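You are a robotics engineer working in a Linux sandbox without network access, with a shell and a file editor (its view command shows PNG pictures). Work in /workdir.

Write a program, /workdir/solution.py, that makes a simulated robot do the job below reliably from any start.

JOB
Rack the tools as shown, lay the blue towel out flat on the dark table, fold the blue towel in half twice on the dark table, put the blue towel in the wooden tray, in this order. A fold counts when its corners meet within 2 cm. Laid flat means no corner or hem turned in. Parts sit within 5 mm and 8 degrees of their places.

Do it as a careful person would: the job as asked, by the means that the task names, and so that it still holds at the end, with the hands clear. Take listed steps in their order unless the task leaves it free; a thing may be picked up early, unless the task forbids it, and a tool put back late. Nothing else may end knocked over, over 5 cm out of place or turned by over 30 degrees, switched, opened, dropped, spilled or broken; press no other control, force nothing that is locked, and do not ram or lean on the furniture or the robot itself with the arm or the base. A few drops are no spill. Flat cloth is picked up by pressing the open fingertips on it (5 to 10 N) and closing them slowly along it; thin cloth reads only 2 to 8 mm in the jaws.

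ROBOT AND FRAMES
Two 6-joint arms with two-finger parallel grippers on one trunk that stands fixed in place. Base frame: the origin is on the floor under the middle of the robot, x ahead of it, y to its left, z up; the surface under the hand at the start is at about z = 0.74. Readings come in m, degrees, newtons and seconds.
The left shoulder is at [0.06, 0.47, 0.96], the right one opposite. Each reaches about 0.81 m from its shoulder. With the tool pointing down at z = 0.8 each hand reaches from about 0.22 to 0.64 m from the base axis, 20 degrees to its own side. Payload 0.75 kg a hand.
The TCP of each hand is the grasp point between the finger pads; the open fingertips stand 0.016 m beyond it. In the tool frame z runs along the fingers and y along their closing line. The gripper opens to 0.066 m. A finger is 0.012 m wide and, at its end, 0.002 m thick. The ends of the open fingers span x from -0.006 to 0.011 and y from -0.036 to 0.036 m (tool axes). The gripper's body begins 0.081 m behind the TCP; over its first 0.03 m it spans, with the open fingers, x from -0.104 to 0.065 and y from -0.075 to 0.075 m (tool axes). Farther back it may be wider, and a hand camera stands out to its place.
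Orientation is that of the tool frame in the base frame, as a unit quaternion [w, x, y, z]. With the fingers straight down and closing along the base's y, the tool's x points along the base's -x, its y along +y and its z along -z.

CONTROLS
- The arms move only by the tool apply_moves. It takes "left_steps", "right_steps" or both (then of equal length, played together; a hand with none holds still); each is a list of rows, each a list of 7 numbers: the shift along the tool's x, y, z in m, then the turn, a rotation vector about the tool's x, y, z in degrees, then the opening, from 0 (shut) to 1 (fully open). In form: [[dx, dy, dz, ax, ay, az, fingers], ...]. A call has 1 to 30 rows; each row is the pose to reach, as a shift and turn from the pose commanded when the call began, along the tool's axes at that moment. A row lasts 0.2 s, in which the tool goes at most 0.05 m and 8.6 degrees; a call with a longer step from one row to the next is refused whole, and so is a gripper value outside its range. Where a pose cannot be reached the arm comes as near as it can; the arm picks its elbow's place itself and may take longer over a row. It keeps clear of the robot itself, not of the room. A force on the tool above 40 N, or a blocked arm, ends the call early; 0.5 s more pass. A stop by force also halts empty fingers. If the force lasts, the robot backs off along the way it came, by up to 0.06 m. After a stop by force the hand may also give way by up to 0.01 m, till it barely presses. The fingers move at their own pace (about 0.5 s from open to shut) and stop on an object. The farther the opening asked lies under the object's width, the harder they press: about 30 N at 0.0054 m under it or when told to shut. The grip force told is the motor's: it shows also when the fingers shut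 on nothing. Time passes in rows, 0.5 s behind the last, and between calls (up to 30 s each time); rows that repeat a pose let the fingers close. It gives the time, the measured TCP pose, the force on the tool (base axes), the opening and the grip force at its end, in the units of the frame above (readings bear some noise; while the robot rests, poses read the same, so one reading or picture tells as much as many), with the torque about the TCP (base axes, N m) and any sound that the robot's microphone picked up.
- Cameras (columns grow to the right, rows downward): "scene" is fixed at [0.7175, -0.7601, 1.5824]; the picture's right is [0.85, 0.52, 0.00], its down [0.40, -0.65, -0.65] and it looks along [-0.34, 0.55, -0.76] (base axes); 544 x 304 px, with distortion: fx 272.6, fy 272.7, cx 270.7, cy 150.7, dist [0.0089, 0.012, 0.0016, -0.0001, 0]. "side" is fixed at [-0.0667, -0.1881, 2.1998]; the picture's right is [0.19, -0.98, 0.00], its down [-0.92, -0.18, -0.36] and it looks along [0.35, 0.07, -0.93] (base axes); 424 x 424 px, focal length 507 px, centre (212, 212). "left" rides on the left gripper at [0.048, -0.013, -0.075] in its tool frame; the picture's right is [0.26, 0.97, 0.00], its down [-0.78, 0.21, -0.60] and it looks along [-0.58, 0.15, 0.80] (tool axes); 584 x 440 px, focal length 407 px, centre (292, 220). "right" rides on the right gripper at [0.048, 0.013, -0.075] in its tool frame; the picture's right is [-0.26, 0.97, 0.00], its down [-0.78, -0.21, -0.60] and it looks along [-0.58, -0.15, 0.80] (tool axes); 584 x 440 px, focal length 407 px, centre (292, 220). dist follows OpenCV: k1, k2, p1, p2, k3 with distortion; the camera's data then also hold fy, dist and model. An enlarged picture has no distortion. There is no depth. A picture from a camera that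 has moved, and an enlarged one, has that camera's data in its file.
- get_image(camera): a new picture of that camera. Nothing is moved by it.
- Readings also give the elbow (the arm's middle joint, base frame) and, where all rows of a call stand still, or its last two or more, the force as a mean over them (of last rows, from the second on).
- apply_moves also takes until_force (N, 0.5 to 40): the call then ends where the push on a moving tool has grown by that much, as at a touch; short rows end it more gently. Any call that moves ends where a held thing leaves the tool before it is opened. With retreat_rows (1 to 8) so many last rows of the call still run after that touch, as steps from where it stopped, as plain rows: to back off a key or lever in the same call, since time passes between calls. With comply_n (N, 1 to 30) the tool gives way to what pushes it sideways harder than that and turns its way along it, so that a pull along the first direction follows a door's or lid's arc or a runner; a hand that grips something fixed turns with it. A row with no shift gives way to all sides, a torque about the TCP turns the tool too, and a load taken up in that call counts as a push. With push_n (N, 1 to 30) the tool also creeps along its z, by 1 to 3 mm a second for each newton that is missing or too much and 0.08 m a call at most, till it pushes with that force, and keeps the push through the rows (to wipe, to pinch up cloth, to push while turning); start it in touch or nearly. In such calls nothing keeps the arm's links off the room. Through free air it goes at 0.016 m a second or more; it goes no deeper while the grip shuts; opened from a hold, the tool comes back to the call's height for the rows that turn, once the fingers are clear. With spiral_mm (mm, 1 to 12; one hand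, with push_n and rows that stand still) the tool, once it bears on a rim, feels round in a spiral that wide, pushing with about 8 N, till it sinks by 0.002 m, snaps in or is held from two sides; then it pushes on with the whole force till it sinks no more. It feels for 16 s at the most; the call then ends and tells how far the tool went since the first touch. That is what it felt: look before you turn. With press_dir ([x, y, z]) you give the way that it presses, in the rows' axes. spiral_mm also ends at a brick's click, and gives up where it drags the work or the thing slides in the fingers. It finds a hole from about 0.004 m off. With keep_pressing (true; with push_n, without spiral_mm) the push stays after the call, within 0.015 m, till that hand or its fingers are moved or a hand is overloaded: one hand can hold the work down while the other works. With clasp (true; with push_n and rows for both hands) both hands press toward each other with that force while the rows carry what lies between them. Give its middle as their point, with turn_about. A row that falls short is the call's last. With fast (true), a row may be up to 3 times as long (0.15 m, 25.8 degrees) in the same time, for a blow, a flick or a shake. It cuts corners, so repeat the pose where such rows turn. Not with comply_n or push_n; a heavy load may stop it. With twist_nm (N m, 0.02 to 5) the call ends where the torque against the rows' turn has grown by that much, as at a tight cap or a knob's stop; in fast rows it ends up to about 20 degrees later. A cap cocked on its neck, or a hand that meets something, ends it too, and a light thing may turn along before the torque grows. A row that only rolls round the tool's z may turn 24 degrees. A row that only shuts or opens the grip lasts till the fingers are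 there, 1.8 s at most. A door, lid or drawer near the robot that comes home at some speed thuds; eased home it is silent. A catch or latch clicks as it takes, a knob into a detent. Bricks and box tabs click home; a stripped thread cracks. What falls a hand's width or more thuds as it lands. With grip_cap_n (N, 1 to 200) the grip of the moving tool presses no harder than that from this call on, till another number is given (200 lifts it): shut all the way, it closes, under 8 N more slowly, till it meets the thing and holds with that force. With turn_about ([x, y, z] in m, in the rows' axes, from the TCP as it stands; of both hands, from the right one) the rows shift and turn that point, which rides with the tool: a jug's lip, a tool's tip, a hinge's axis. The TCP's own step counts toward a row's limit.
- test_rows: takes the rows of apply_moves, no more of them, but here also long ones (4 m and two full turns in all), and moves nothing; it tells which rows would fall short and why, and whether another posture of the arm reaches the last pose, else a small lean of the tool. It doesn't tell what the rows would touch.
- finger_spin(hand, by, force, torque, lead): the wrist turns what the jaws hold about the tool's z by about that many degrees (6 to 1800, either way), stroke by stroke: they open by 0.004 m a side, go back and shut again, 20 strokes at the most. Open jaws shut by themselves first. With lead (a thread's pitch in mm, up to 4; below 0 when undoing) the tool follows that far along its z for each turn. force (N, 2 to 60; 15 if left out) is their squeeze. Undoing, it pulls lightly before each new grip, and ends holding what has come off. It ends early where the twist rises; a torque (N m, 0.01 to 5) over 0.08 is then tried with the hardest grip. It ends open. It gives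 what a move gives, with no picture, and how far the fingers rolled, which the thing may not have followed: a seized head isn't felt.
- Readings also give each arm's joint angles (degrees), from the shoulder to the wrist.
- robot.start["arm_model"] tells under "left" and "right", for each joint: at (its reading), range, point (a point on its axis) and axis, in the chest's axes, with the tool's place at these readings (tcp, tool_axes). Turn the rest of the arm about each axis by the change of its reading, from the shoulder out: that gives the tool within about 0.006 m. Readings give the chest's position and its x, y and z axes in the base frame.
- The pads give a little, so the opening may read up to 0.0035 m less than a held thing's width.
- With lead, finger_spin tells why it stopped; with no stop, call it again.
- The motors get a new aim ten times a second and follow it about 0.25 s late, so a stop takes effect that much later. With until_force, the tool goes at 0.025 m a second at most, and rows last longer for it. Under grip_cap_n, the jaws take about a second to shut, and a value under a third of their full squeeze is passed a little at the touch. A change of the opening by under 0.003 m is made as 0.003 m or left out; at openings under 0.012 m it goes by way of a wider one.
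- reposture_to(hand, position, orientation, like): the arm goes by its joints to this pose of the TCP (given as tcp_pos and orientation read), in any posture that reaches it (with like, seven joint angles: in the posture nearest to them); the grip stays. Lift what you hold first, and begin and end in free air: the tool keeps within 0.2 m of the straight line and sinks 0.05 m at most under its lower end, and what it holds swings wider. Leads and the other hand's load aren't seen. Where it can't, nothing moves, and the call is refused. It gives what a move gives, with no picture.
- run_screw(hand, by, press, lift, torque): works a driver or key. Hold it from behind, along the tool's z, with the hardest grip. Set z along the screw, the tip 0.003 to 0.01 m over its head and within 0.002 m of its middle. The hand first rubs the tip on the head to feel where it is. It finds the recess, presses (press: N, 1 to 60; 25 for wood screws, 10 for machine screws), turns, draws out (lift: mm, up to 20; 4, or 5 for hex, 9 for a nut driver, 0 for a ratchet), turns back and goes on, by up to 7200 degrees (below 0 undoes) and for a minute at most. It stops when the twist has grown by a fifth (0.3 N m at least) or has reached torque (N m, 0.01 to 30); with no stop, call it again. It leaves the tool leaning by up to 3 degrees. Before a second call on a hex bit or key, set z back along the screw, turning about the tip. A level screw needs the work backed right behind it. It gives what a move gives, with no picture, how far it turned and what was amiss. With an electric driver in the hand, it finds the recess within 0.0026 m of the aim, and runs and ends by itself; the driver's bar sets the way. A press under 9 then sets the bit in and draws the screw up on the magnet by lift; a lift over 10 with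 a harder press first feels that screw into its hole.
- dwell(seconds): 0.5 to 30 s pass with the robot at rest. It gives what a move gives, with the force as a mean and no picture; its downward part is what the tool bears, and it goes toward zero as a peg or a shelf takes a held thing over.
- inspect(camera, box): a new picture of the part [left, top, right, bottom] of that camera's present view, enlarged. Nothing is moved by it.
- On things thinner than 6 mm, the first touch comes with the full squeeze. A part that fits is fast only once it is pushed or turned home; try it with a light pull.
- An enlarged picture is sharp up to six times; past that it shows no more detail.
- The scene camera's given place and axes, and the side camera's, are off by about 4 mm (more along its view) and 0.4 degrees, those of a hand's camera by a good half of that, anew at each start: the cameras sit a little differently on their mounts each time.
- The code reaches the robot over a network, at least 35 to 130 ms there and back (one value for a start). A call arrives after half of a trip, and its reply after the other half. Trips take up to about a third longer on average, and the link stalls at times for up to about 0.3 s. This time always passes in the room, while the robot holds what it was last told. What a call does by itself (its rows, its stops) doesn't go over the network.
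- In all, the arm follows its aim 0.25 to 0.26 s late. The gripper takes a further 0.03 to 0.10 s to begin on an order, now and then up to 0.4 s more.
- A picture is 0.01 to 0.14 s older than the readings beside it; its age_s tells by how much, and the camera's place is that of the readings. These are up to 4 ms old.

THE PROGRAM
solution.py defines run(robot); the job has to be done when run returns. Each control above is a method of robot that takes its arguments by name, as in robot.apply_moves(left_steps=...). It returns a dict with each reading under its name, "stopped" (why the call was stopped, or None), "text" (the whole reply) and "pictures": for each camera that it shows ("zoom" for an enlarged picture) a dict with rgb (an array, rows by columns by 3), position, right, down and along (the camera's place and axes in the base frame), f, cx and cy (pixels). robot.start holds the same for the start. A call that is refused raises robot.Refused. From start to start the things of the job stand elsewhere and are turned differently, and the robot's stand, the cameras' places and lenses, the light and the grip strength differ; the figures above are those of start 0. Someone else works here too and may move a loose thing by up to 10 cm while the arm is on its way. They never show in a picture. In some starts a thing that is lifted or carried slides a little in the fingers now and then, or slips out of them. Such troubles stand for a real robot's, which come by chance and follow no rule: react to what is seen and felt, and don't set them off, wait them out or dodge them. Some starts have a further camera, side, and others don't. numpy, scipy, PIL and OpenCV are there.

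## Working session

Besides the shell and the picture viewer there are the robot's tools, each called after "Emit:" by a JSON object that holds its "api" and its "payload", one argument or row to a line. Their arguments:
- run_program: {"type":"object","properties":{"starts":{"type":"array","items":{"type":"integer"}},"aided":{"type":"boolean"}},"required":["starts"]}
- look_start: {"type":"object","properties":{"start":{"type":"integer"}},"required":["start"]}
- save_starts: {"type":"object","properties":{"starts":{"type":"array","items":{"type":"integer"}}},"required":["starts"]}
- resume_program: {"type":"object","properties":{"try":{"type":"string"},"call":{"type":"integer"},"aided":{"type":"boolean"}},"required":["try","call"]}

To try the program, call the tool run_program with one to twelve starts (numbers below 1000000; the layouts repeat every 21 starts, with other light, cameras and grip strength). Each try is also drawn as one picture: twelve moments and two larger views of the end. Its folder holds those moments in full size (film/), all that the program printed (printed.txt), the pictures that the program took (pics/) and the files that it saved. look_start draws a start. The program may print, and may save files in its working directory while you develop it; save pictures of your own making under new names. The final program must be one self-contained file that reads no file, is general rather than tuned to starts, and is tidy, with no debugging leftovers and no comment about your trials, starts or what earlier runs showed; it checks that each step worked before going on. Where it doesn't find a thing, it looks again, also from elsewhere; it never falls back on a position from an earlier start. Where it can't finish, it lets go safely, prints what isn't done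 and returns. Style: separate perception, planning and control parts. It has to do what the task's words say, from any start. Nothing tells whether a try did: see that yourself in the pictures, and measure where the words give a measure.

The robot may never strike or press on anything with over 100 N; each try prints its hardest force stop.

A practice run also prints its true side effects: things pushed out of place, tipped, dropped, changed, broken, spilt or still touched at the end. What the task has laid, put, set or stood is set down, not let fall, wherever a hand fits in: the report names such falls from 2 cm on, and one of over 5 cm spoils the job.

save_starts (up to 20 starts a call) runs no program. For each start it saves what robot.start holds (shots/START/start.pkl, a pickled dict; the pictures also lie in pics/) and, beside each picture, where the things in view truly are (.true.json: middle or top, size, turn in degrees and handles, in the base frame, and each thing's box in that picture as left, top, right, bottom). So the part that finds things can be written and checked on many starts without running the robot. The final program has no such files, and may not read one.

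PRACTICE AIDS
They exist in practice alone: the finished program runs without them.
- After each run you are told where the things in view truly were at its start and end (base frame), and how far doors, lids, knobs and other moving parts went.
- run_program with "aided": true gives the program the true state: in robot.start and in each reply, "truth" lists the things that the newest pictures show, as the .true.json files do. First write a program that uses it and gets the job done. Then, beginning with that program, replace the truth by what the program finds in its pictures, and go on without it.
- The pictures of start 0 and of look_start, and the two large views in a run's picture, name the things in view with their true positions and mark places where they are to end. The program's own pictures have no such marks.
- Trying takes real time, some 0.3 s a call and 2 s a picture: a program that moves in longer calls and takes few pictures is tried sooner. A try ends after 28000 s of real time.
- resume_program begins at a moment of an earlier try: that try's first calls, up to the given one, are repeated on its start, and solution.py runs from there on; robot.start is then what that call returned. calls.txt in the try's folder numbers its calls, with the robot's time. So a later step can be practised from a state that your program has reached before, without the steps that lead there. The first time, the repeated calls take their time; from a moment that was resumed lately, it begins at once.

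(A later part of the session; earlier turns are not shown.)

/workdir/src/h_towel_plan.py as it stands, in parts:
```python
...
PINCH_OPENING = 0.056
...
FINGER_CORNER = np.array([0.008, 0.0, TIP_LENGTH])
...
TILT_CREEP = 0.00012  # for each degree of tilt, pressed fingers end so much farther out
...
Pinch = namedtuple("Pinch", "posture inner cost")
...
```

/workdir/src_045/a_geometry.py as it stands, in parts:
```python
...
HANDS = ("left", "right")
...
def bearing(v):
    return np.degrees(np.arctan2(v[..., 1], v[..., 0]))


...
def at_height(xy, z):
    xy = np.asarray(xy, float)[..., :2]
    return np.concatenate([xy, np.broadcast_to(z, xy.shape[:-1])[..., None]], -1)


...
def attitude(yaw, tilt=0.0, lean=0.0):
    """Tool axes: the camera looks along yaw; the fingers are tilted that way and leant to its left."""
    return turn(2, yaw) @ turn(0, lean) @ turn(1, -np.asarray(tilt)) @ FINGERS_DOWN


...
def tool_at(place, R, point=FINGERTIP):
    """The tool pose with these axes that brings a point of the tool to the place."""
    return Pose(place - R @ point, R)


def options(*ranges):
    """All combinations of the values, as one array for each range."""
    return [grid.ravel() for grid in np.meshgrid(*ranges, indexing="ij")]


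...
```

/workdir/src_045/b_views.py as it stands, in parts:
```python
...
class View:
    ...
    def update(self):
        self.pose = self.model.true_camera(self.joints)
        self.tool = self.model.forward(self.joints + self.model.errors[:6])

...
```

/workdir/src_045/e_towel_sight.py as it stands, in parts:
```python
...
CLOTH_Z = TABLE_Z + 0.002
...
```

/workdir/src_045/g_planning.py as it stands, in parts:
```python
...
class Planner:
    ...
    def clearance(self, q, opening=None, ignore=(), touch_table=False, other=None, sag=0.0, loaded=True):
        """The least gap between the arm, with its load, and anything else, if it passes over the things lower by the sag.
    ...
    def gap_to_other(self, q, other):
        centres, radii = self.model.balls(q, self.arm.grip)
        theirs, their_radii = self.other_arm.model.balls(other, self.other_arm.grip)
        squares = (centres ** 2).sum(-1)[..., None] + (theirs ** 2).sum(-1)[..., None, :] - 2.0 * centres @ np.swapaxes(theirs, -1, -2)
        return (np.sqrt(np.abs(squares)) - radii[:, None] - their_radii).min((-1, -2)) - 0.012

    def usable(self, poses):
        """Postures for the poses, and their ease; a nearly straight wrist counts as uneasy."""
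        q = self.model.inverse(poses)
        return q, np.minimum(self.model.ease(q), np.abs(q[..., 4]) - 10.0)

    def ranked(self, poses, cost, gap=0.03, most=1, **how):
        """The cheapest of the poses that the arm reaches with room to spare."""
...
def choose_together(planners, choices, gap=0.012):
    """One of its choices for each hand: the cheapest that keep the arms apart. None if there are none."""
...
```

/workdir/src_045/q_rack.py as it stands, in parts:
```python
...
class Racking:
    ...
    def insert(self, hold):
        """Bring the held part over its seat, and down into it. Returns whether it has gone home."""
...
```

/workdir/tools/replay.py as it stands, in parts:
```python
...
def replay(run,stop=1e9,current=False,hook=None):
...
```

```bash
cd /workdir; cat src/a_geometry.py; ls runs/046_start5 runs/046_start5/pics; cat runs/046_start5/printed.txt | cut -c1-260 | tail -40
```

```text
"""Rack the bar tools as the leaflet shows, then spread, fold and put away the blue towel.

Parts: geometry and kinematics, perception, planning, control, and the job itself.
Lengths are in metres, angles in degrees unless a name says otherwise, places in the base frame.
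"""
from collections import namedtuple
from contextlib import suppress
from itertools import permutations, product

import cv2
import numpy as np
from scipy import ndimage
from scipy.spatial.transform import Rotation

# ======================================================================================
# Geometry and kinematics
# ======================================================================================

HANDS = ("left", "right")
OTHER = {"left": "right", "right": "left"}
SIDE = {"left": 1.0, "right": -1.0}
TABLE_Z = 0.74
TABLE_FRONT = 0.26
UP = np.array([0.0, 0.0, 1.0])
FINGERS_DOWN = np.diag([-1.0, 1.0, -1.0])
MAX_OPENING = 0.066
TIP_LENGTH = 0.016
CAMERA_PLACE = {"left": np.array([0.0477, -0.0125, -0.075]), "right": np.array([0.0477, 0.0125, -0.075])}

FINGERTIP = np.array([0.003, 0.0, TIP_LENGTH])
PATH_POINTS = 33

# Balls (x, y, z, radius) in the tool frame; a finger's y counts outward from its pad.
FINGER_BALLS = np.array([[-0.002, 0.001, 0.013, 0.003], [0.008, 0.001, 0.013, 0.003], [-0.004, 0.003, 0.0, 0.005],
                         [0.009, 0.003, 0.0, 0.005], [-0.008, 0.006, -0.018, 0.007], [0.013, 0.006, -0.018, 0.007],
                         [-0.012, 0.010, -0.040, 0.010], [0.020, 0.010, -0.040, 0.010], [-0.010, 0.012, -0.064, 0.014],
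                         [0.012, 0.012, -0.064, 0.014]])
GRIPPER_BALLS = np.array([[x, y, -0.096, 0.018] for x in (-0.012, 0.012) for y in np.linspace(-0.06, 0.06, 6)]
                         + [[0.054, y, -0.085, 0.014] for y in (-0.012, 0.012)]
                         + [[0.036, 0.0, -0.090, 0.014], [-0.080, 0.0, -0.113, 0.031], [-0.048, 0.0, -0.122, 0.022],
                            [0.0, 0.0, -0.125, 0.036], [0.0, 0.0, -0.160, 0.044], [0.0, 0.0, -0.200, 0.046]])

Pose = namedtuple("Pose", "p R")


class Trouble(Exception):
    """A step did not work, and no way is left to put it right."""


class Slip(Exception):
    """The fingers did not get the thing, or have lost it; another try may help."""


def unit(v):
    v = np.asarray(v, float)
    return v / np.maximum(np.linalg.norm(v, axis=-1, keepdims=True), 1e-12)


def length(v):
    return np.linalg.norm(v, axis=-1)


def wrap(angle):
    return (angle + 180.0) % 360.0 - 180.0


def bearing(v):
    return np.degrees(np.arctan2(v[..., 1], v[..., 0]))


def direction(angle):
    return np.stack([np.cos(np.radians(angle)), np.sin(np.radians(angle))], -1)


def across(v):
    """The plane vector turned a quarter turn to the left."""
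    return np.stack([-v[..., 1], v[..., 0]], -1)


def at_height(xy, z):
    xy = np.asarray(xy, float)[..., :2]
    return np.concatenate([xy, np.broadcast_to(z, xy.shape[:-1])[..., None]], -1)


def box_distance(places, half):
    """Distance from a rectangle round the origin with these half sizes; negative inside."""
    beyond = np.abs(places) - half
    return length(np.maximum(beyond, 0.0)) + np.minimum(beyond.max(-1), 0.0)


def square_rim(count):
    """So many points along each side of the unit square round the origin."""
    t = np.linspace(-0.5, 0.5, count)
    return np.concatenate([np.stack(pair, -1) for end in (-0.5, 0.5) for pair in ((t, 0 * t + end), (0 * t + end, t))])


def turn(axis, angle):
    """Rotation matrices about the axis 0, 1 or 2."""
    c, s = np.cos(np.radians(angle)), np.sin(np.radians(angle))
    R = np.zeros(np.shape(angle) + (3, 3))
    i, j = (axis + 1) % 3, (axis + 2) % 3
    R[..., axis, axis] = 1.0
    R[..., i, i], R[..., j, j], R[..., j, i], R[..., i, j] = c, c, s, -s
    return R


def from_rotvec(v):
    return Rotation.from_rotvec(v, degrees=True).as_matrix()


def to_rotvec(R):
    return Rotation.from_matrix(R).as_rotvec(degrees=True)


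def nearest_rotation(M):
    u, _, vt = np.linalg.svd(M)
    return u @ vt


def attitude(yaw, tilt=0.0, lean=0.0):
    """Tool axes: the camera looks along yaw; the fingers are tilted that way and leant to its left."""
    return turn(2, yaw) @ turn(0, lean) @ turn(1, -np.asarray(tilt)) @ FINGERS_DOWN


def tipped(yaw, toward, angle):
    """Tool axes: first fingers down at this yaw, then tipped by the angle so that they point toward a bearing."""
    return turn(2, toward) @ turn(1, -np.asarray(angle)) @ turn(2, yaw - toward) @ FINGERS_DOWN


def yaw_of(R):
    """The yaw that the tool would have if it were tipped back to fingers down."""
    return bearing(np.array([R[1, 1] - R[0, 0], -R[1, 0] - R[0, 1]]))


def tool_at(place, R, point=FINGERTIP):
    """The tool pose with these axes that brings a point of the tool to the place."""
    return Pose(place - R @ point, R)


def options(*ranges):
    """All combinations of the values, as one array for each range."""
    return [grid.ravel() for grid in np.meshgrid(*ranges, indexing="ij")]


def raised(pose, height):
    return Pose(pose.p + height * UP, pose.R)


def within(outer, inner):
    """A pose given in the frame of another, in the base frame."""
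    return Pose(outer.p + outer.R @ inner.p, nearest_rotation(outer.R @ inner.R))


def relative(outer, pose):
    return Pose((pose.p - outer.p) @ outer.R, outer.R.T @ pose.R)


def gauss_newton(residuals, x, steps, rounds, scale=None, robust_rows=None):
    """Minimise squared residuals; the first robust_rows of them count by a Cauchy loss of that scale."""
    x = np.array(x, float)
    for _ in range(rounds):
        r = residuals(x)
        J = np.stack([(residuals(x + d) - r) / d.sum() for d in np.diag(steps)], 1)
        w = np.ones(len(r))
        if scale is not None:
            w[:robust_rows] = 1.0 / (1.0 + (r[:robust_rows] / scale) ** 2)
        x -= np.linalg.lstsq(J * np.sqrt(w)[:, None], r * np.sqrt(w), rcond=None)[0]
    return x


class ArmModel:
    """Kinematics of one arm, with the errors of its joint readings and of its camera's mount."""

    JOINTS = [0, 1, 3, 4, 5, 6]

    def __init__(self, hand, start):
        model = start["arm_model"][hand]
        chest = np.array(start["chest position"])
        points = np.array(model["point"])[self.JOINTS] + chest
        tcp = np.array(model["tcp"]) + chest
        upper = points[2] - points[1]
        self.hand = hand
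        self.shoulder = points[1]
        self.upper = length(upper)
        self.fore = length(points[4] - points[2])
        self.wrist = length(tcp - points[4])
        self.sense = np.sign(model["axis"][0][2])
        outward = upper[:2] @ direction(self.sense * model["at"][0])
        self.crook = np.degrees(np.arctan2(outward, upper[2])) - model["at"][1]
        self.limits = np.array(model["range"])[self.JOINTS]
        axes = nearest_rotation(np.array(model["tool_axes"]).T)
        camera = camera_pose(start["pictures"][hand])
        self.mount = Pose(CAMERA_PLACE[hand], axes.T @ camera.R)
        self.camera_bias = camera.p - tcp - axes @ self.mount.p
        self.errors = np.zeros(12)

    def links(self, q):
        """Elbow, wrist and tool pose at true joint angles."""
        q = np.asarray(q, float)
        heading = turn(2, self.sense * q[..., 0])
        elbow = self.shoulder + self.upper * (heading @ turn(1, q[..., 1] + self.crook))[..., 2]
        fore = heading @ turn(1, q[..., 1] + q[..., 2] - 90.0)
        wrist = elbow + self.fore * fore[..., 0]
        R = fore @ turn(0, self.sense * q[..., 3]) @ turn(1, q[..., 4]) @ turn(0, self.sense * q[..., 5]) @ turn(1, 90.0)
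        return elbow, wrist, Pose(wrist + self.wrist * R[..., 2], R)

    def forward(self, q):
        return self.links(q)[2]

    def inverse(self, pose):
        """Joint angles with the elbow up and the forearm rolled least; a pose too far off gives a straight arm."""
        w = pose.p - self.wrist * pose.R[..., 2] - self.shoulder
        heading = np.degrees(np.arctan2(w[..., 1], w[..., 0]))
        d = length(w)
        a, b = self.upper, self.fore
        at_shoulder = np.degrees(np.arccos(np.clip((a * a + d * d - b * b) / (2 * a * d), -1, 1)))
        at_elbow = np.degrees(np.arccos(np.clip((d * d - a * a - b * b) / (2 * a * b), -1, 1)))
        q2 = np.degrees(np.arctan2(length(w[..., :2]), w[..., 2])) - at_shoulder - self.crook
        q3 = at_elbow + self.crook
        M = np.swapaxes(turn(2, heading) @ turn(1, q2 + q3 - 90.0), -1, -2) @ pose.R @ turn(1, -90.0)
        way = np.where(M[..., 2, 0] > 0, -1.0, 1.0)
        q4 = np.degrees(np.arctan2(way * M[..., 1, 0], -way * M[..., 2, 0]))
        q5 = way * np.degrees(np.arccos(np.clip(M[..., 0, 0], -1, 1)))
        q6 = np.degrees(np.arctan2(way * M[..., 0, 1], way * M[..., 0, 2]))
        return np.stack([self.sense * heading, q2, q3, self.sense * q4, q5, self.sense * q6], -1)

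    def bend(self, q):
        """Degrees by which the elbow is off straight."""
        return q[..., 2] - self.crook

    def ease(self, q):
        """Degrees left to the nearest joint limit, straight elbow or far-rolled forearm."""
        read = q - self.errors[:6]
        room = np.minimum(read - self.limits[:, 0], self.limits[:, 1] - read).min(-1) - 3.0
        return np.minimum(room, np.minimum(self.bend(q) - 18.0, 75.0 - np.abs(q[..., 3])))

    def heading(self, p):
        return bearing(np.asarray(p)[..., :2] - self.shoulder[:2])

    def true_joints(self, read, angles):
        """True joint angles for a pose as read; the coarser angle readings settle a nearly straight wrist."""
        q = np.array(angles, float)[self.JOINTS]
        fine = self.inverse(read)
        return (fine if np.abs(fine - q).max() < 2.0 else q) + self.errors[:6]

    def camera_joints(self, camera):
        """The joint readings at which the camera is said to have this pose."""
        R = camera.R @ self.mount.R.T
        return self.inverse(Pose(camera.p - self.camera_bias - R @ self.mount.p, R))

    def true_camera(self, joints, errors=None):
        e = self.errors if errors is None else errors
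        tool = self.forward(joints + e[:6])
        return Pose(tool.p + tool.R @ (self.mount.p + e[6:9]), tool.R @ from_rotvec(e[9:]) @ self.mount.R)

    def glide(self, start, end, points=None, turning=None):
        """Joint path on which the TCP goes straight, or through the points, while the wrist joints turn evenly."""
        if points is None:
            points = np.linspace(self.forward(start).p, self.forward(end).p, PATH_POINTS)
        if turning is None:
            turning = np.linspace(0.0, 1.0, len(points))
        q = start + turning[:, None] * (end - start)
        for _ in range(7):
            p = self.forward(q).p
            J = np.stack([(self.forward(q + 0.01 * step).p - p) / 0.01 for step in np.eye(6)[:3]], -1)
            pull = np.linalg.solve(J @ np.swapaxes(J, 1, 2) + 1e-8 * np.eye(3), (points - p)[..., None])
            q[:, :3] += np.clip((np.swapaxes(J, 1, 2) @ pull)[..., 0], -15.0, 15.0)
        return q

    def straight(self, start, pose):
        """Joint path on which the tool shifts and turns evenly to a pose nearby."""
        p, R = self.forward(start)
        t = np.linspace(0.0, 1.0, PATH_POINTS)[:, None]
        return self.inverse(Pose(p + t * (pose.p - p), from_rotvec(t * to_rotvec(pose.R @ R.T)) @ R))

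    def balls(self, q, opening):
        """Centres and radii of balls that cover the fingers, the gripper and the arm."""
        elbow, wrist, tool = self.links(q)
        finger = FINGER_BALLS + [0.0, opening / 2, 0.0, 0.0]
        hand = np.concatenate([finger, finger * [1.0, -1.0, 1.0, 1.0], GRIPPER_BALLS])
        t = np.linspace(0.0, 1.0, 7)[1:, None]
        centres = [tool.p[..., None, :] + hand[:, :3] @ np.swapaxes(tool.R, -1, -2),
                   wrist[..., None, :] + t * (elbow - wrist)[..., None, :]]
        return np.concatenate(centres, -2), np.append(hand[:, 3], [0.042] * len(t))

    def looking_at(self, target, yaw, pitch, distance, lean=0.0):
        """The tool pose that puts the target between the fingers in the picture, seen pitch degrees off the vertical."""
        sight = unit(np.array([0.0, 0.0, TIP_LENGTH]) - self.mount.p)
        R = attitude(yaw, pitch - np.degrees(np.arctan2(-sight[0], sight[2])), lean)
        return Pose(np.asarray(target) - R @ self.mount.p - np.asarray(distance)[..., None] * (R @ sight), R)


def camera_pose(picture):
    axes = np.array([picture["right"], picture["down"], picture["along"]], float).T
    return Pose(np.array(picture["position"], float), nearest_rotation(axes))


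runs/046_start5:
calls.txt
film
film.png
log.stream
o.txt
pics
printed.txt
solution.py

runs/046_start5/pics:
133_right.json
133_right.png
136_right.json
136_right.png
139_right.json
139_right.png
141_right.json
141_right.png
144_left.json
144_left.png
145_right.json
145_right.png
152_left.json
152_left.png
153_right.json
153_right.png
158_scene.json
158_scene.png
163_scene.json
163_scene.png
171_right.json
171_right.png
174_left.json
174_left.png
177_right.json
177_right.png
nners, {hand: ridge_choices(self.planners[hand], edges[hand] + VAR['inset'] * inward[hand], inward[hand]) for hand in HANDS}))
  File "solution.py", line 2201, in hover
    raise Slip
<run_path>.Slip

wall 132 cpu 2
```

```bash
cd /workdir; cat runs/046_start5/o.txt | cut -c1-250; cat tools/sh.py; cd tools; rm -f ../view/a.png; python3 sh.py 3 1 046_start5:0-100 2>&1 | tail -3
```

```text
[0 190s] strip cost 3.0904682252127817
[0 190s] [0.48 0.01] [0.2588 0.9659]
[7 198s] MAP area 1.068 misfit 0.0102 [0.3773 0.2787] [np.float64(0.3), np.float64(0.4), np.float64(0.7), np.float64(0.7)] [264 148 741] [535 155 741] [ 543 -215  741] [ 274 -214  741] open 1.0
[10 203s] stripe left -0.004499999999999962 0.003999999999999962
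[11 203s] stripe right -0.0024999999999999606 0.003999999999999962
[15 208s] pressed [ 0.0014 -0.0012 -0.0014] left pos [406.8 127.8 756.6] lag [0.2 1.3 3. ] F [-0.8  1.5 10. ] w 0.0558 0.4
[15 208s] pressed [ 0.0007  0.0003 -0.0012] right pos [ 409.4 -192.1  756.8] lag [-1.3 -0.7  3. ] F [-1.9 -1.4  9.6] w 0.0559 0.0
[16 211s] pinched left 2.3/32 right 2.6/17
[22 218s] hung [ 243 -140  772] [ 253 -125  773] [ 611 -215  770] [ 602 -218  772] open 0.13
[26 225s]    ! {'right hand out of reach, approached as far as the arm can': 'row 2 (row 2: joint 2 at its end (1 is at the shoulder); short by 0.007 m and 0.0 degrees)'}
[27 225s] down [258 -82 743] [265 -81 741] [ 633 -160  741] [ 612 -180  741] open 0.47 [array([313.,  28.]), array([624., -69.])]
[40 249s] MAP area 0.530 misfit 0.0354 [0.4013 0.1402] [np.float64(1.9), np.float64(1.9), np.float64(0.3), np.float64(0.4), np.float64(2.1), np.float64(2.0)] [259 -86 743] [266 -85 741] [ 632 -159  741] [ 609 -181  741] open 0.5
[40 249s] FOLD1 D01 7 D23 32 D03 363 D12 373 max 380
[40 249s] no pinch plan
[40 249s] Traceback (most recent call last):
  File "solution.py", line 2599, in run
    try: main(SPY)
         ~~~~^^^^^
  File "solution.py", line 2704, in main
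    W.fold_strip2(m,w,np.array([.45,-.03]));W.place=np.array([.39,-.03]);m=W.map_towel();note('FOLD2',spread_of(robot))
    ~~~~~~~~~~~~~^^^^^^^^^^^^^^^^^^^^^^^^^^
  File "solution.py", line 2497, in fold_strip2
    targets = self.hover(choose_together(self.planners, {hand: ridge_choices(self.planners[hand], edges[hand] + VAR['inset'] * inward[hand], inward[hand]) for hand in HANDS}))
  File "solution.py", line 2201, in hover
    raise Slip
<run_path>.Slip

import sys
from lib import *
# usage: sh.py cols scale run:calls,... ...
cols=int(sys.argv[1]);sc=float(sys.argv[2]);ims=[];lab=[]
for a in sys.argv[3:]:
    run,calls=a.split(':');L,M,V=allviews(run,('left','right','scene','side'));S=[]
    for c in calls.split(','):
        if '-' in c: a,b=c.split('-');S+=range(int(a),int(b or 9999)+1)
        else: S.append(int(c))
    for c in S:
        if c not in V: continue
        v=V[c];im=v.rgb.copy();t=tr(v,'blue towel');hand=v.cam in HANDS
        im=up(im) if hand else im[:,:,::-1].copy()
        if t and not os.environ.get('NOT'):
            for k,p in enumerate(t['own_corners']):
                q,d=v.project(np.array(p))
                if d<=0.01: continue
                q=np.array(v.size)-1-q if hand else q;q=tuple(int(x) for x in q);cv2.circle(im,q,4,(0,0,255),1);cv2.putText(im,str(k),(q[0]+5,q[1]),0,.5,(0,0,255),1)
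        ims.append(im);lab.append(f"{run.split('start')[1]}:{c} {v.cam}")
mont(ims,'/workdir/view/a.png',cols,sc,lab)
```

```bash
cd /workdir/tools; rm -f ../view/a.png; NOT=1 python3 sh.py 3 1 046_start5:17-100 2>&1 | tail -3
```

```text
(no output)
```

View /workdir/view/a.png

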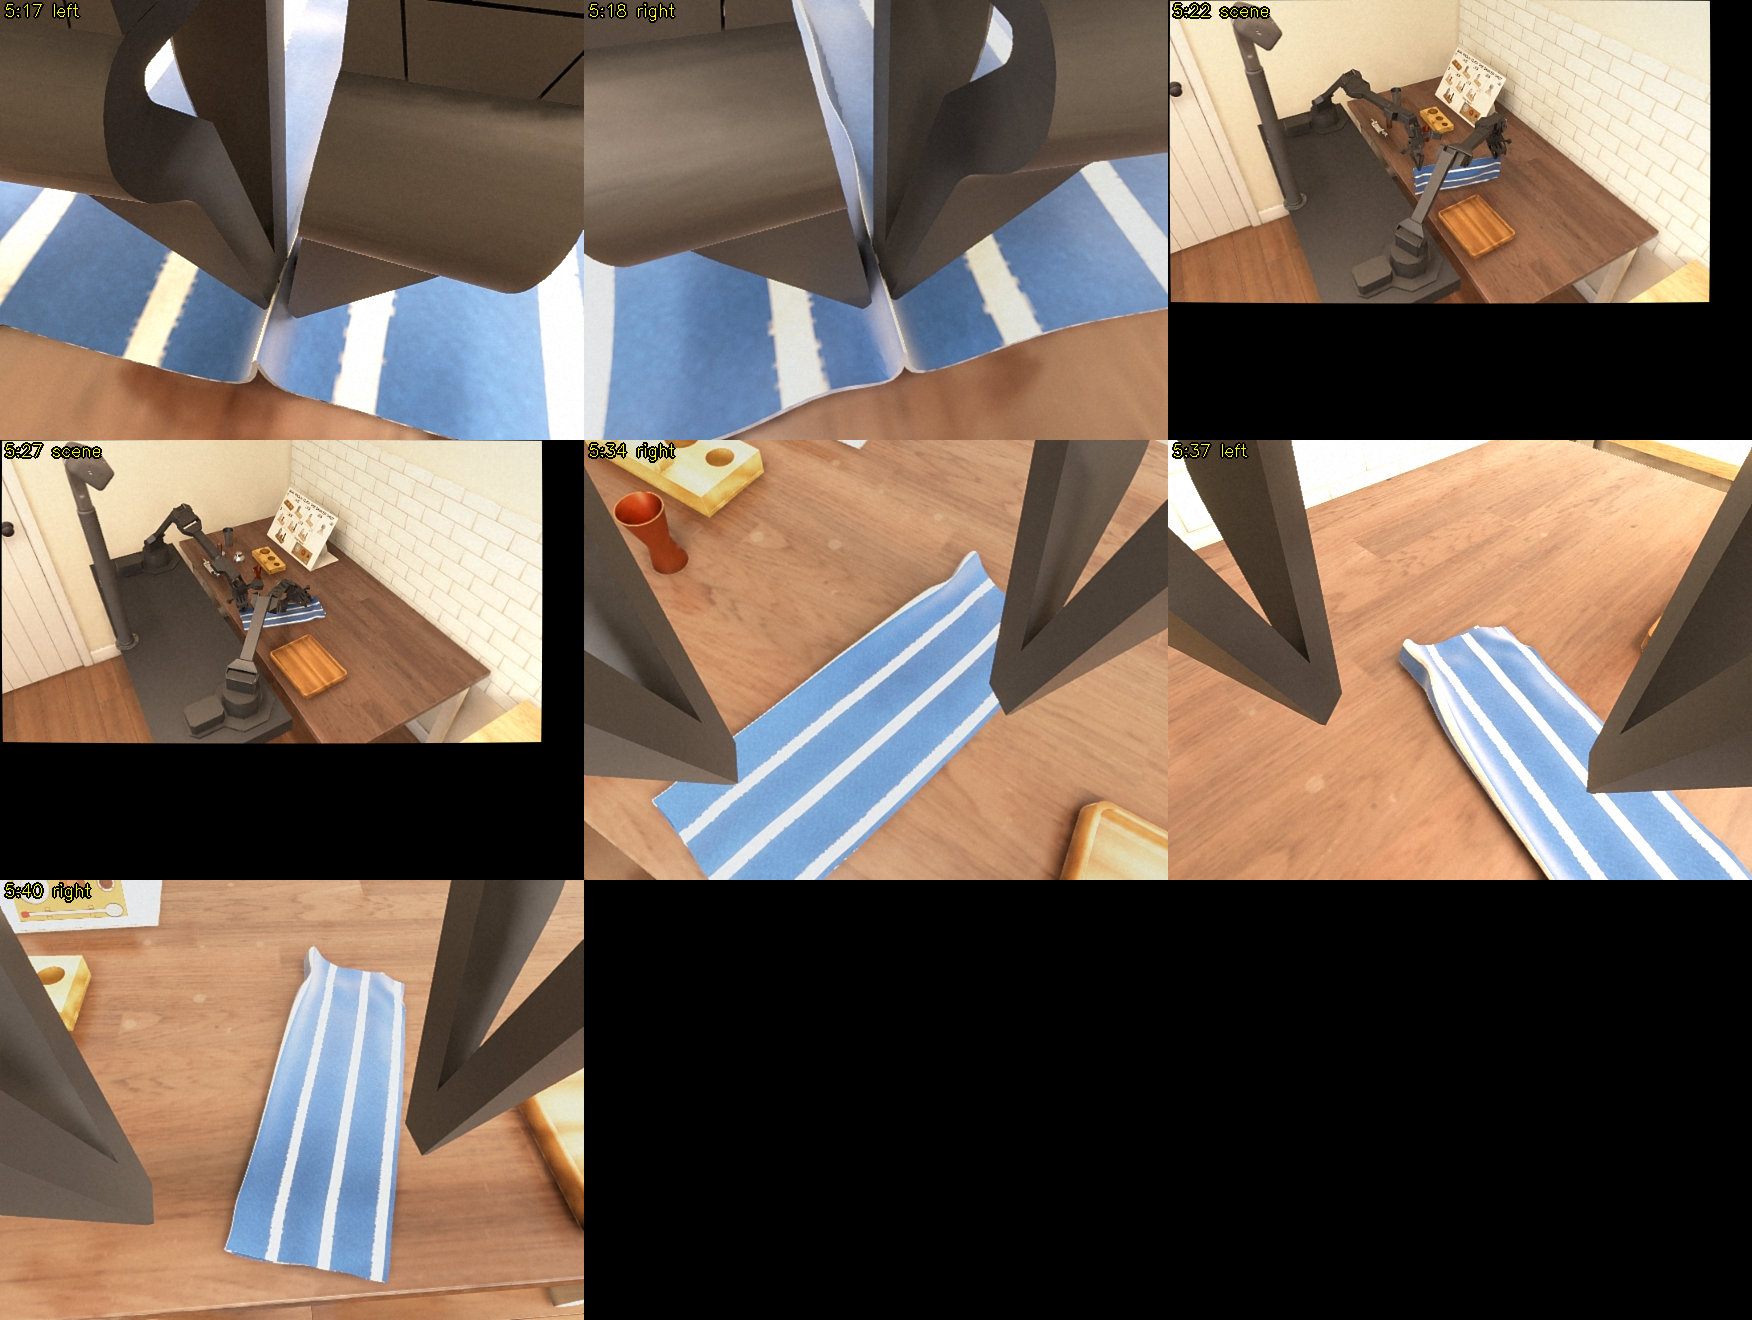

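```bash
cd /workdir; cat > /tmp/d1.py <<'E'
import sys;sys.path.insert(0,'/workdir/tools')
from replay import *
G,F=replay('046_start5')
f=F['fold_strip2'];globals().update({k:v for k,v in G.items() if not k.startswith('__')})
W=f['self'];print(f['edges'],f['inward'],f['opener'])
for h in HANDS:
    pl=W.planners[h];place=f['edges'][h]+.007*f['inward'][h];inw=f['inward'][h]
    tilt=np.arange(10.,50,3)
    poses=tool_at(at_height(place-TILT_CREEP*np.outer(tilt,inw),CLOTH_Z),attitude(bearing(inw),tilt),FINGER_CORNER)
    q,e=pl.usable(poses);c=pl.clearance(q,opening=PINCH_OPENING,touch_table=True,other=False)
    print(h);print(np.column_stack([tilt,q.round(0),e.round(0),c.round(3)]))
    globals()['q'+h]=q
print((W.planners['left'].gap_to_other(qleft[:,None].repeat(len(qright),1),qright[None].repeat(len(qleft),0))*1e3).round())
print(W.room.solids.keys())
E
python3 /tmp/d1.py 2>&1 | tail -60
```

```text
Traceback (most recent call last):
  File "/workdir/tools/replay.py", line 30, in replay
    try: G['main'](G['SPY'])
         ~~~~~~~~~^^^^^^^^^^
  File "solution.py", line 2704, in main
    W.fold_strip2(m,w,np.array([.45,-.03]));W.place=np.array([.39,-.03]);m=W.map_towel();note('FOLD2',spread_of(robot))
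    ~~~~~~~~~~~~~^^^^^^^^^^^^^^^^^^^^^^^^^^
  File "solution.py", line 2497, in fold_strip2
    targets = self.hover(choose_together(self.planners, {hand: ridge_choices(self.planners[hand], edges[hand] + VAR['inset'] * inward[hand], inward[hand]) for hand in HANDS}))
  File "solution.py", line 2201, in hover
    raise Slip
sol.Slip
{'left': array([ 0.481 , -0.0117]), 'right': array([ 0.4376, -0.1402])} {'left': array([-0.2927, -0.9562]), 'right': array([0.2927, 0.9562])} right
left
[[ 10.     47.     79.     11.      9.     85.    -60.    -18.      0.08 ]
 [ 13.     46.     79.     11.     11.     83.    -62.    -18.      0.076]
 [ 16.     45.     80.     11.     14.     82.    -63.    -18.      0.073]
 [ 19.     44.     80.     11.     17.     80.    -64.    -18.      0.069]
 [ 22.     43.     80.     11.     20.     79.    -66.    -18.      0.064]
 [ 25.     42.     74.     25.     24.     72.    -70.     -7.      0.06 ]
 [ 28.     41.     72.     30.     27.     68.    -74.     -5.      0.056]
 [ 31.     41.     70.     34.     31.     66.    -77.     -3.      0.051]
 [ 34.     40.     69.     38.     35.     64.    -81.     -2.      0.046]
 [ 37.     39.     68.     40.     39.     62.    -84.     -1.      0.041]
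 [ 40.     38.     68.     42.     43.     61.    -88.     -1.      0.036]
 [ 43.     37.     68.     44.     47.     61.    -92.     -1.      0.03 ]
 [ 46.     36.     68.     45.     51.     60.    -95.     -1.      0.025]
 [ 49.     35.     68.     47.     55.     61.    -99.     -1.      0.02 ]]
right
[[  10.      40.      42.      86.       8.      44.     -39.      25.       0.071]
 [  13.      39.      41.      89.      11.      40.     -42.      26.       0.065]
 [  16.      38.      40.      92.      16.      36.     -47.      26.       0.059]
 [  19.      37.      39.      94.      21.      33.     -52.      23.       0.053]
 [  22.      36.      38.      97.      27.      29.     -58.      19.       0.048]
 [  25.      36.      38.      99.      35.      27.     -66.      17.       0.042]
 [  28.      35.      37.     101.      44.      25.     -76.      15.       0.036]
 [  31.      34.      37.     103.      54.      24.     -87.      14.       0.03 ]
 [  34.      33.      37.     105.      65.      23.     -98.      10.       0.024]
 [  37.      32.      37.     107.      76.      24.    -110.      -1.       0.018]
 [  40.      31.      38.     109.      86.      25.    -120.     -11.       0.013]
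 [  43.      30.      38.     110.     -85.     -28.      50.     -10.       0.007]
 [  46.      29.      39.     111.     -78.     -30.      43.      -3.       0.002]
 [  49.      29.      39.     113.     -73.     -34.      37.       2.      -0.003]]
[[-58. -53. -47. -39. -31. -23. -15.  -7.   1.  10.  18.  26.  34.  42.]
 [-59. -52. -45. -37. -29. -20. -12.  -4.   5.  13.  22.  30.  38.  46.]
 [-56. -49. -41. -33. -25. -16.  -8.   1.   9.  18.  26.  35.  43.  51.]
 [-50. -43. -36. -28. -19. -11.  -2.   6.  15.  23.  32.  40.  48.  57.]
 [-44. -37. -30. -22. -13.  -5.   4.  12.  21.  29.  38.  46.  54.  63.]
 [-36. -29. -21. -13.  -5.   3.  12.  20.  29.  37.  46.  54.  63.  71.]
 [-27. -20. -13.  -5.   3.  12.  20.  29.  37.  46.  54.  63.  71.  79.]
 [-19. -12.  -4.   4.  12.  20.  29.  37.  46.  54.  63.  71.  80.  88.]
 [-11.  -3.   4.  12.  20.  29.  37.  46.  54.  63.  71.  80.  88.  97.]
 [ -2.   5.  13.  21.  29.  37.  46.  54.  63.  71.  80.  88.  97. 104.]
 [  6.  13.  21.  29.  37.  46.  54.  63.  71.  80.  88.  97. 104. 104.]
 [ 14.  22.  30.  38.  46.  54.  63.  71.  80.  88.  97. 103. 104. 105.]
 [ 22.  30.  38.  46.  54.  63.  71.  80.  88.  97. 104. 104. 105. 106.]
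 [ 31.  38.  46.  54.  63.  71.  79.  88.  97. 104. 104. 105. 106. 107.]]
dict_keys(['base plate', 'tool stand', 'small shaker', 'copper jigger', 'walnut muddler', 'short bar spoon', 'strainer top', 'shaker cap', 'spoon rest', 'wooden tray'])
```

```bash
cd /workdir; cat > /tmp/d2.py <<'E'
import sys;sys.path.insert(0,'/workdir/tools')
from replay import *
G,F=replay('046_start5',stop=8)
globals().update({k:v for k,v in G.items() if not k.startswith('__')})
W=F['main']['W'];P=W.planners
print(W.body.models['left'].limits)
for n in list(W.room.solids):
    if n not in('base plate','tool stand'): W.room.solids.pop(n)
for a in W.arms.values(): a.grip=.056
def ch(h,place):
    yaw,tilt=options([0.,180.],np.arange(-45.,46,3))
    poses=tool_at(at_height(place,CLOTH_Z),attitude(yaw,tilt))
    return [Pinch(c.posture,(yaw[c.index],tilt[c.index]),c.cost) for c in P[h].ranked(poses,(tilt/30)**2,gap=.006,most=60,opening=.056,touch_table=True,other=False)]
for x0 in (.28,.30,.32,.34,.36):
  for y0 in (-.08,-.04,0,.04):
    o=[]
    for near,far in (HANDS,HANDS[::-1]):
        r=choose_together(P,{near:ch(near,[x0+.015,y0]),far:ch(far,[x0+.123,y0])})
        o.append(None if r is None else [tuple(int(v) for v in r[h].inner) for h in (near,far)])
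    print(x0,y0,o)
E
python3 /tmp/d2.py 2>&1 | tail -40
```

```text
[[-175.  175.]
 [-104.   70.]
 [   2.  178.]
 [-175.  175.]
 [-105.  126.]
 [-175.  175.]]
0.28 -0.08 [[(0, 24), (0, -12)], None]
0.28 -0.04 [[(0, 24), (0, -12)], None]
0.28 0 [None, None]
0.28 0.04 [None, [(0, 24), (0, -12)]]
0.3 -0.08 [[(0, 27), (0, -6)], None]
0.3 -0.04 [[(0, 30), (0, 0)], None]
0.3 0 [[(0, 33), (0, 3)], [(0, 33), (0, 3)]]
0.3 0.04 [None, [(0, 30), (0, 0)]]
0.32 -0.08 [[(0, 30), (0, 0)], None]
0.32 -0.04 [[(0, 30), (0, 0)], None]
0.32 0 [[(0, 39), (0, 9)], [(0, 39), (0, 9)]]
0.32 0.04 [None, [(0, 30), (0, 0)]]
0.34 -0.08 [[(180, -27), (0, 3)], None]
0.34 -0.04 [[(180, -27), (0, 3)], None]
0.34 0 [[(0, 45), (0, 15)], [(0, 45), (0, 15)]]
0.34 0.04 [None, [(180, -27), (0, 3)]]
0.36 -0.08 [None, None]
0.36 -0.04 [[(180, -33), (0, 15)], None]
0.36 0 [[(180, -36), (0, 21)], [(180, -36), (0, 21)]]
0.36 0.04 [None, [(180, -33), (0, 15)]]
```

```bash
cd /workdir; grep -n "gathered\|FOLD\|pinched" runs/045_start5/o.txt runs/045_start68/o.txt runs/045_start35/o.txt | cut -c1-220 | tail -40
```

```text
runs/045_start5/o.txt:5:[11 21s] pinched right 3.0/16
runs/045_start5/o.txt:8:[29 57s] pinched left 2.6/16
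runs/045_start5/o.txt:16:[61 118s] pinched left 2.4/27 right 2.2/33
runs/045_start5/o.txt:30:[114 206s] pinched left 2.4/29 right 2.8/13
runs/045_start5/o.txt:35:[139 242s] FOLD1 D01 5 D23 8 D03 366 D12 373 max 374
runs/045_start5/o.txt:37:[145 254s] pinched right 6.1/9
runs/045_start5/o.txt:38:[146 254s] gathered [299 150 748] [302 149 745] [ 307 -207  741] [ 307 -198  743] open 0.48 D01 4 D23 9 D03 348 D12 356 max 357
runs/045_start5/o.txt:43:[164 282s] FOLD2 D01 24 D23 13 D03 24 D12 10 max 33
runs/045_start5/o.txt:46:[171 293s] pinched right 0.0/3
runs/045_start5/o.txt:48:[178 303s] pinched right 0.0/18
runs/045_start5/o.txt:50:[185 313s] pinched right 0.0/1
runs/045_start68/o.txt:5:[11 21s] pinched right 2.3/31
runs/045_start68/o.txt:8:[32 65s] pinched right 3.0/31
runs/045_start68/o.txt:11:[52 112s] pinched right 0.3/1
runs/045_start68/o.txt:13:[59 127s] pinched right 2.6/16
runs/045_start68/o.txt:16:[77 173s] pinched left 2.3/32
runs/045_start68/o.txt:24:[107 233s] pinched left 2.6/18 right 6.3/12
runs/045_start68/o.txt:40:[175 337s] pinched left 2.6/16 right 2.6/16
runs/045_start68/o.txt:45:[198 367s] FOLD1 D01 6 D23 5 D03 376 D12 374 max 378
runs/045_start68/o.txt:47:[204 378s] pinched right 4.0/16
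runs/045_start68/o.txt:48:[205 378s] gathered [298 149 741] [293 145 742] [ 306 -210  745] [ 307 -208  741] open 0.48 D01 6 D23 5 D03 357 D12 355 max 359
runs/045_start68/o.txt:53:[223 405s] FOLD2 D01 25 D23 38 D03 16 D12 14 max 41
runs/045_start68/o.txt:56:[230 416s] pinched right 3.0/24
runs/045_start68/o.txt:57:[231 416s] gathered [ 283 -130  741] [ 287 -153  741] [ 299 -151  741] [ 288 -114  741] open 0.26 D01 23 D23 39 D03 17 D12 12 max 39
runs/045_start35/o.txt:5:[19 40s] pinched right 3.4/17
runs/045_start35/o.txt:8:[40 84s] pinched right 2.5/18
runs/045_start35/o.txt:11:[56 124s] pinched left 2.5/18
runs/045_start35/o.txt:19:[86 188s] pinched left 2.5/20 right 2.5/20
runs/045_start35/o.txt:27:[120 240s] pinched left 2.5/20 right 2.5/20
runs/045_start35/o.txt:37:[170 317s] pinched left 2.2/20 right 2.5/20
runs/045_start35/o.txt:50:[222 396s] pinched left 2.5/20 right 2.5/19
runs/045_start35/o.txt:55:[244 425s] FOLD1 D01 8 D23 2 D03 374 D12 373 max 374
runs/045_start35/o.txt:57:[251 438s] pinched left 4.2/20
runs/045_start35/o.txt:58:[252 438s] gathered [312 -90 741] [305 -90 744] [304 261 743] [304 262 741] open 0.47 D01 8 D23 2 D03 352 D12 351 max 352
runs/045_start35/o.txt:63:[271 469s] FOLD2 D01 23 D23 35 D03 3 D12 25 max 35
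runs/045_start35/o.txt:66:[278 480s] pinched right 5.3/16
runs/045_start35/o.txt:67:[279 480s] gathered [302  58 742] [308  81 741] [328  79 742] [303  55 741] open 0.25 D01 24 D23 35 D03 3 D12 20 max 35
```

```bash
cd /workdir/tools; rm -f ../view/a.png; NOT=1 python3 sh.py 3 1 045_start5:139-164 045_start68:205-223 2>&1 | tail -3
```

```text
(no output)
```

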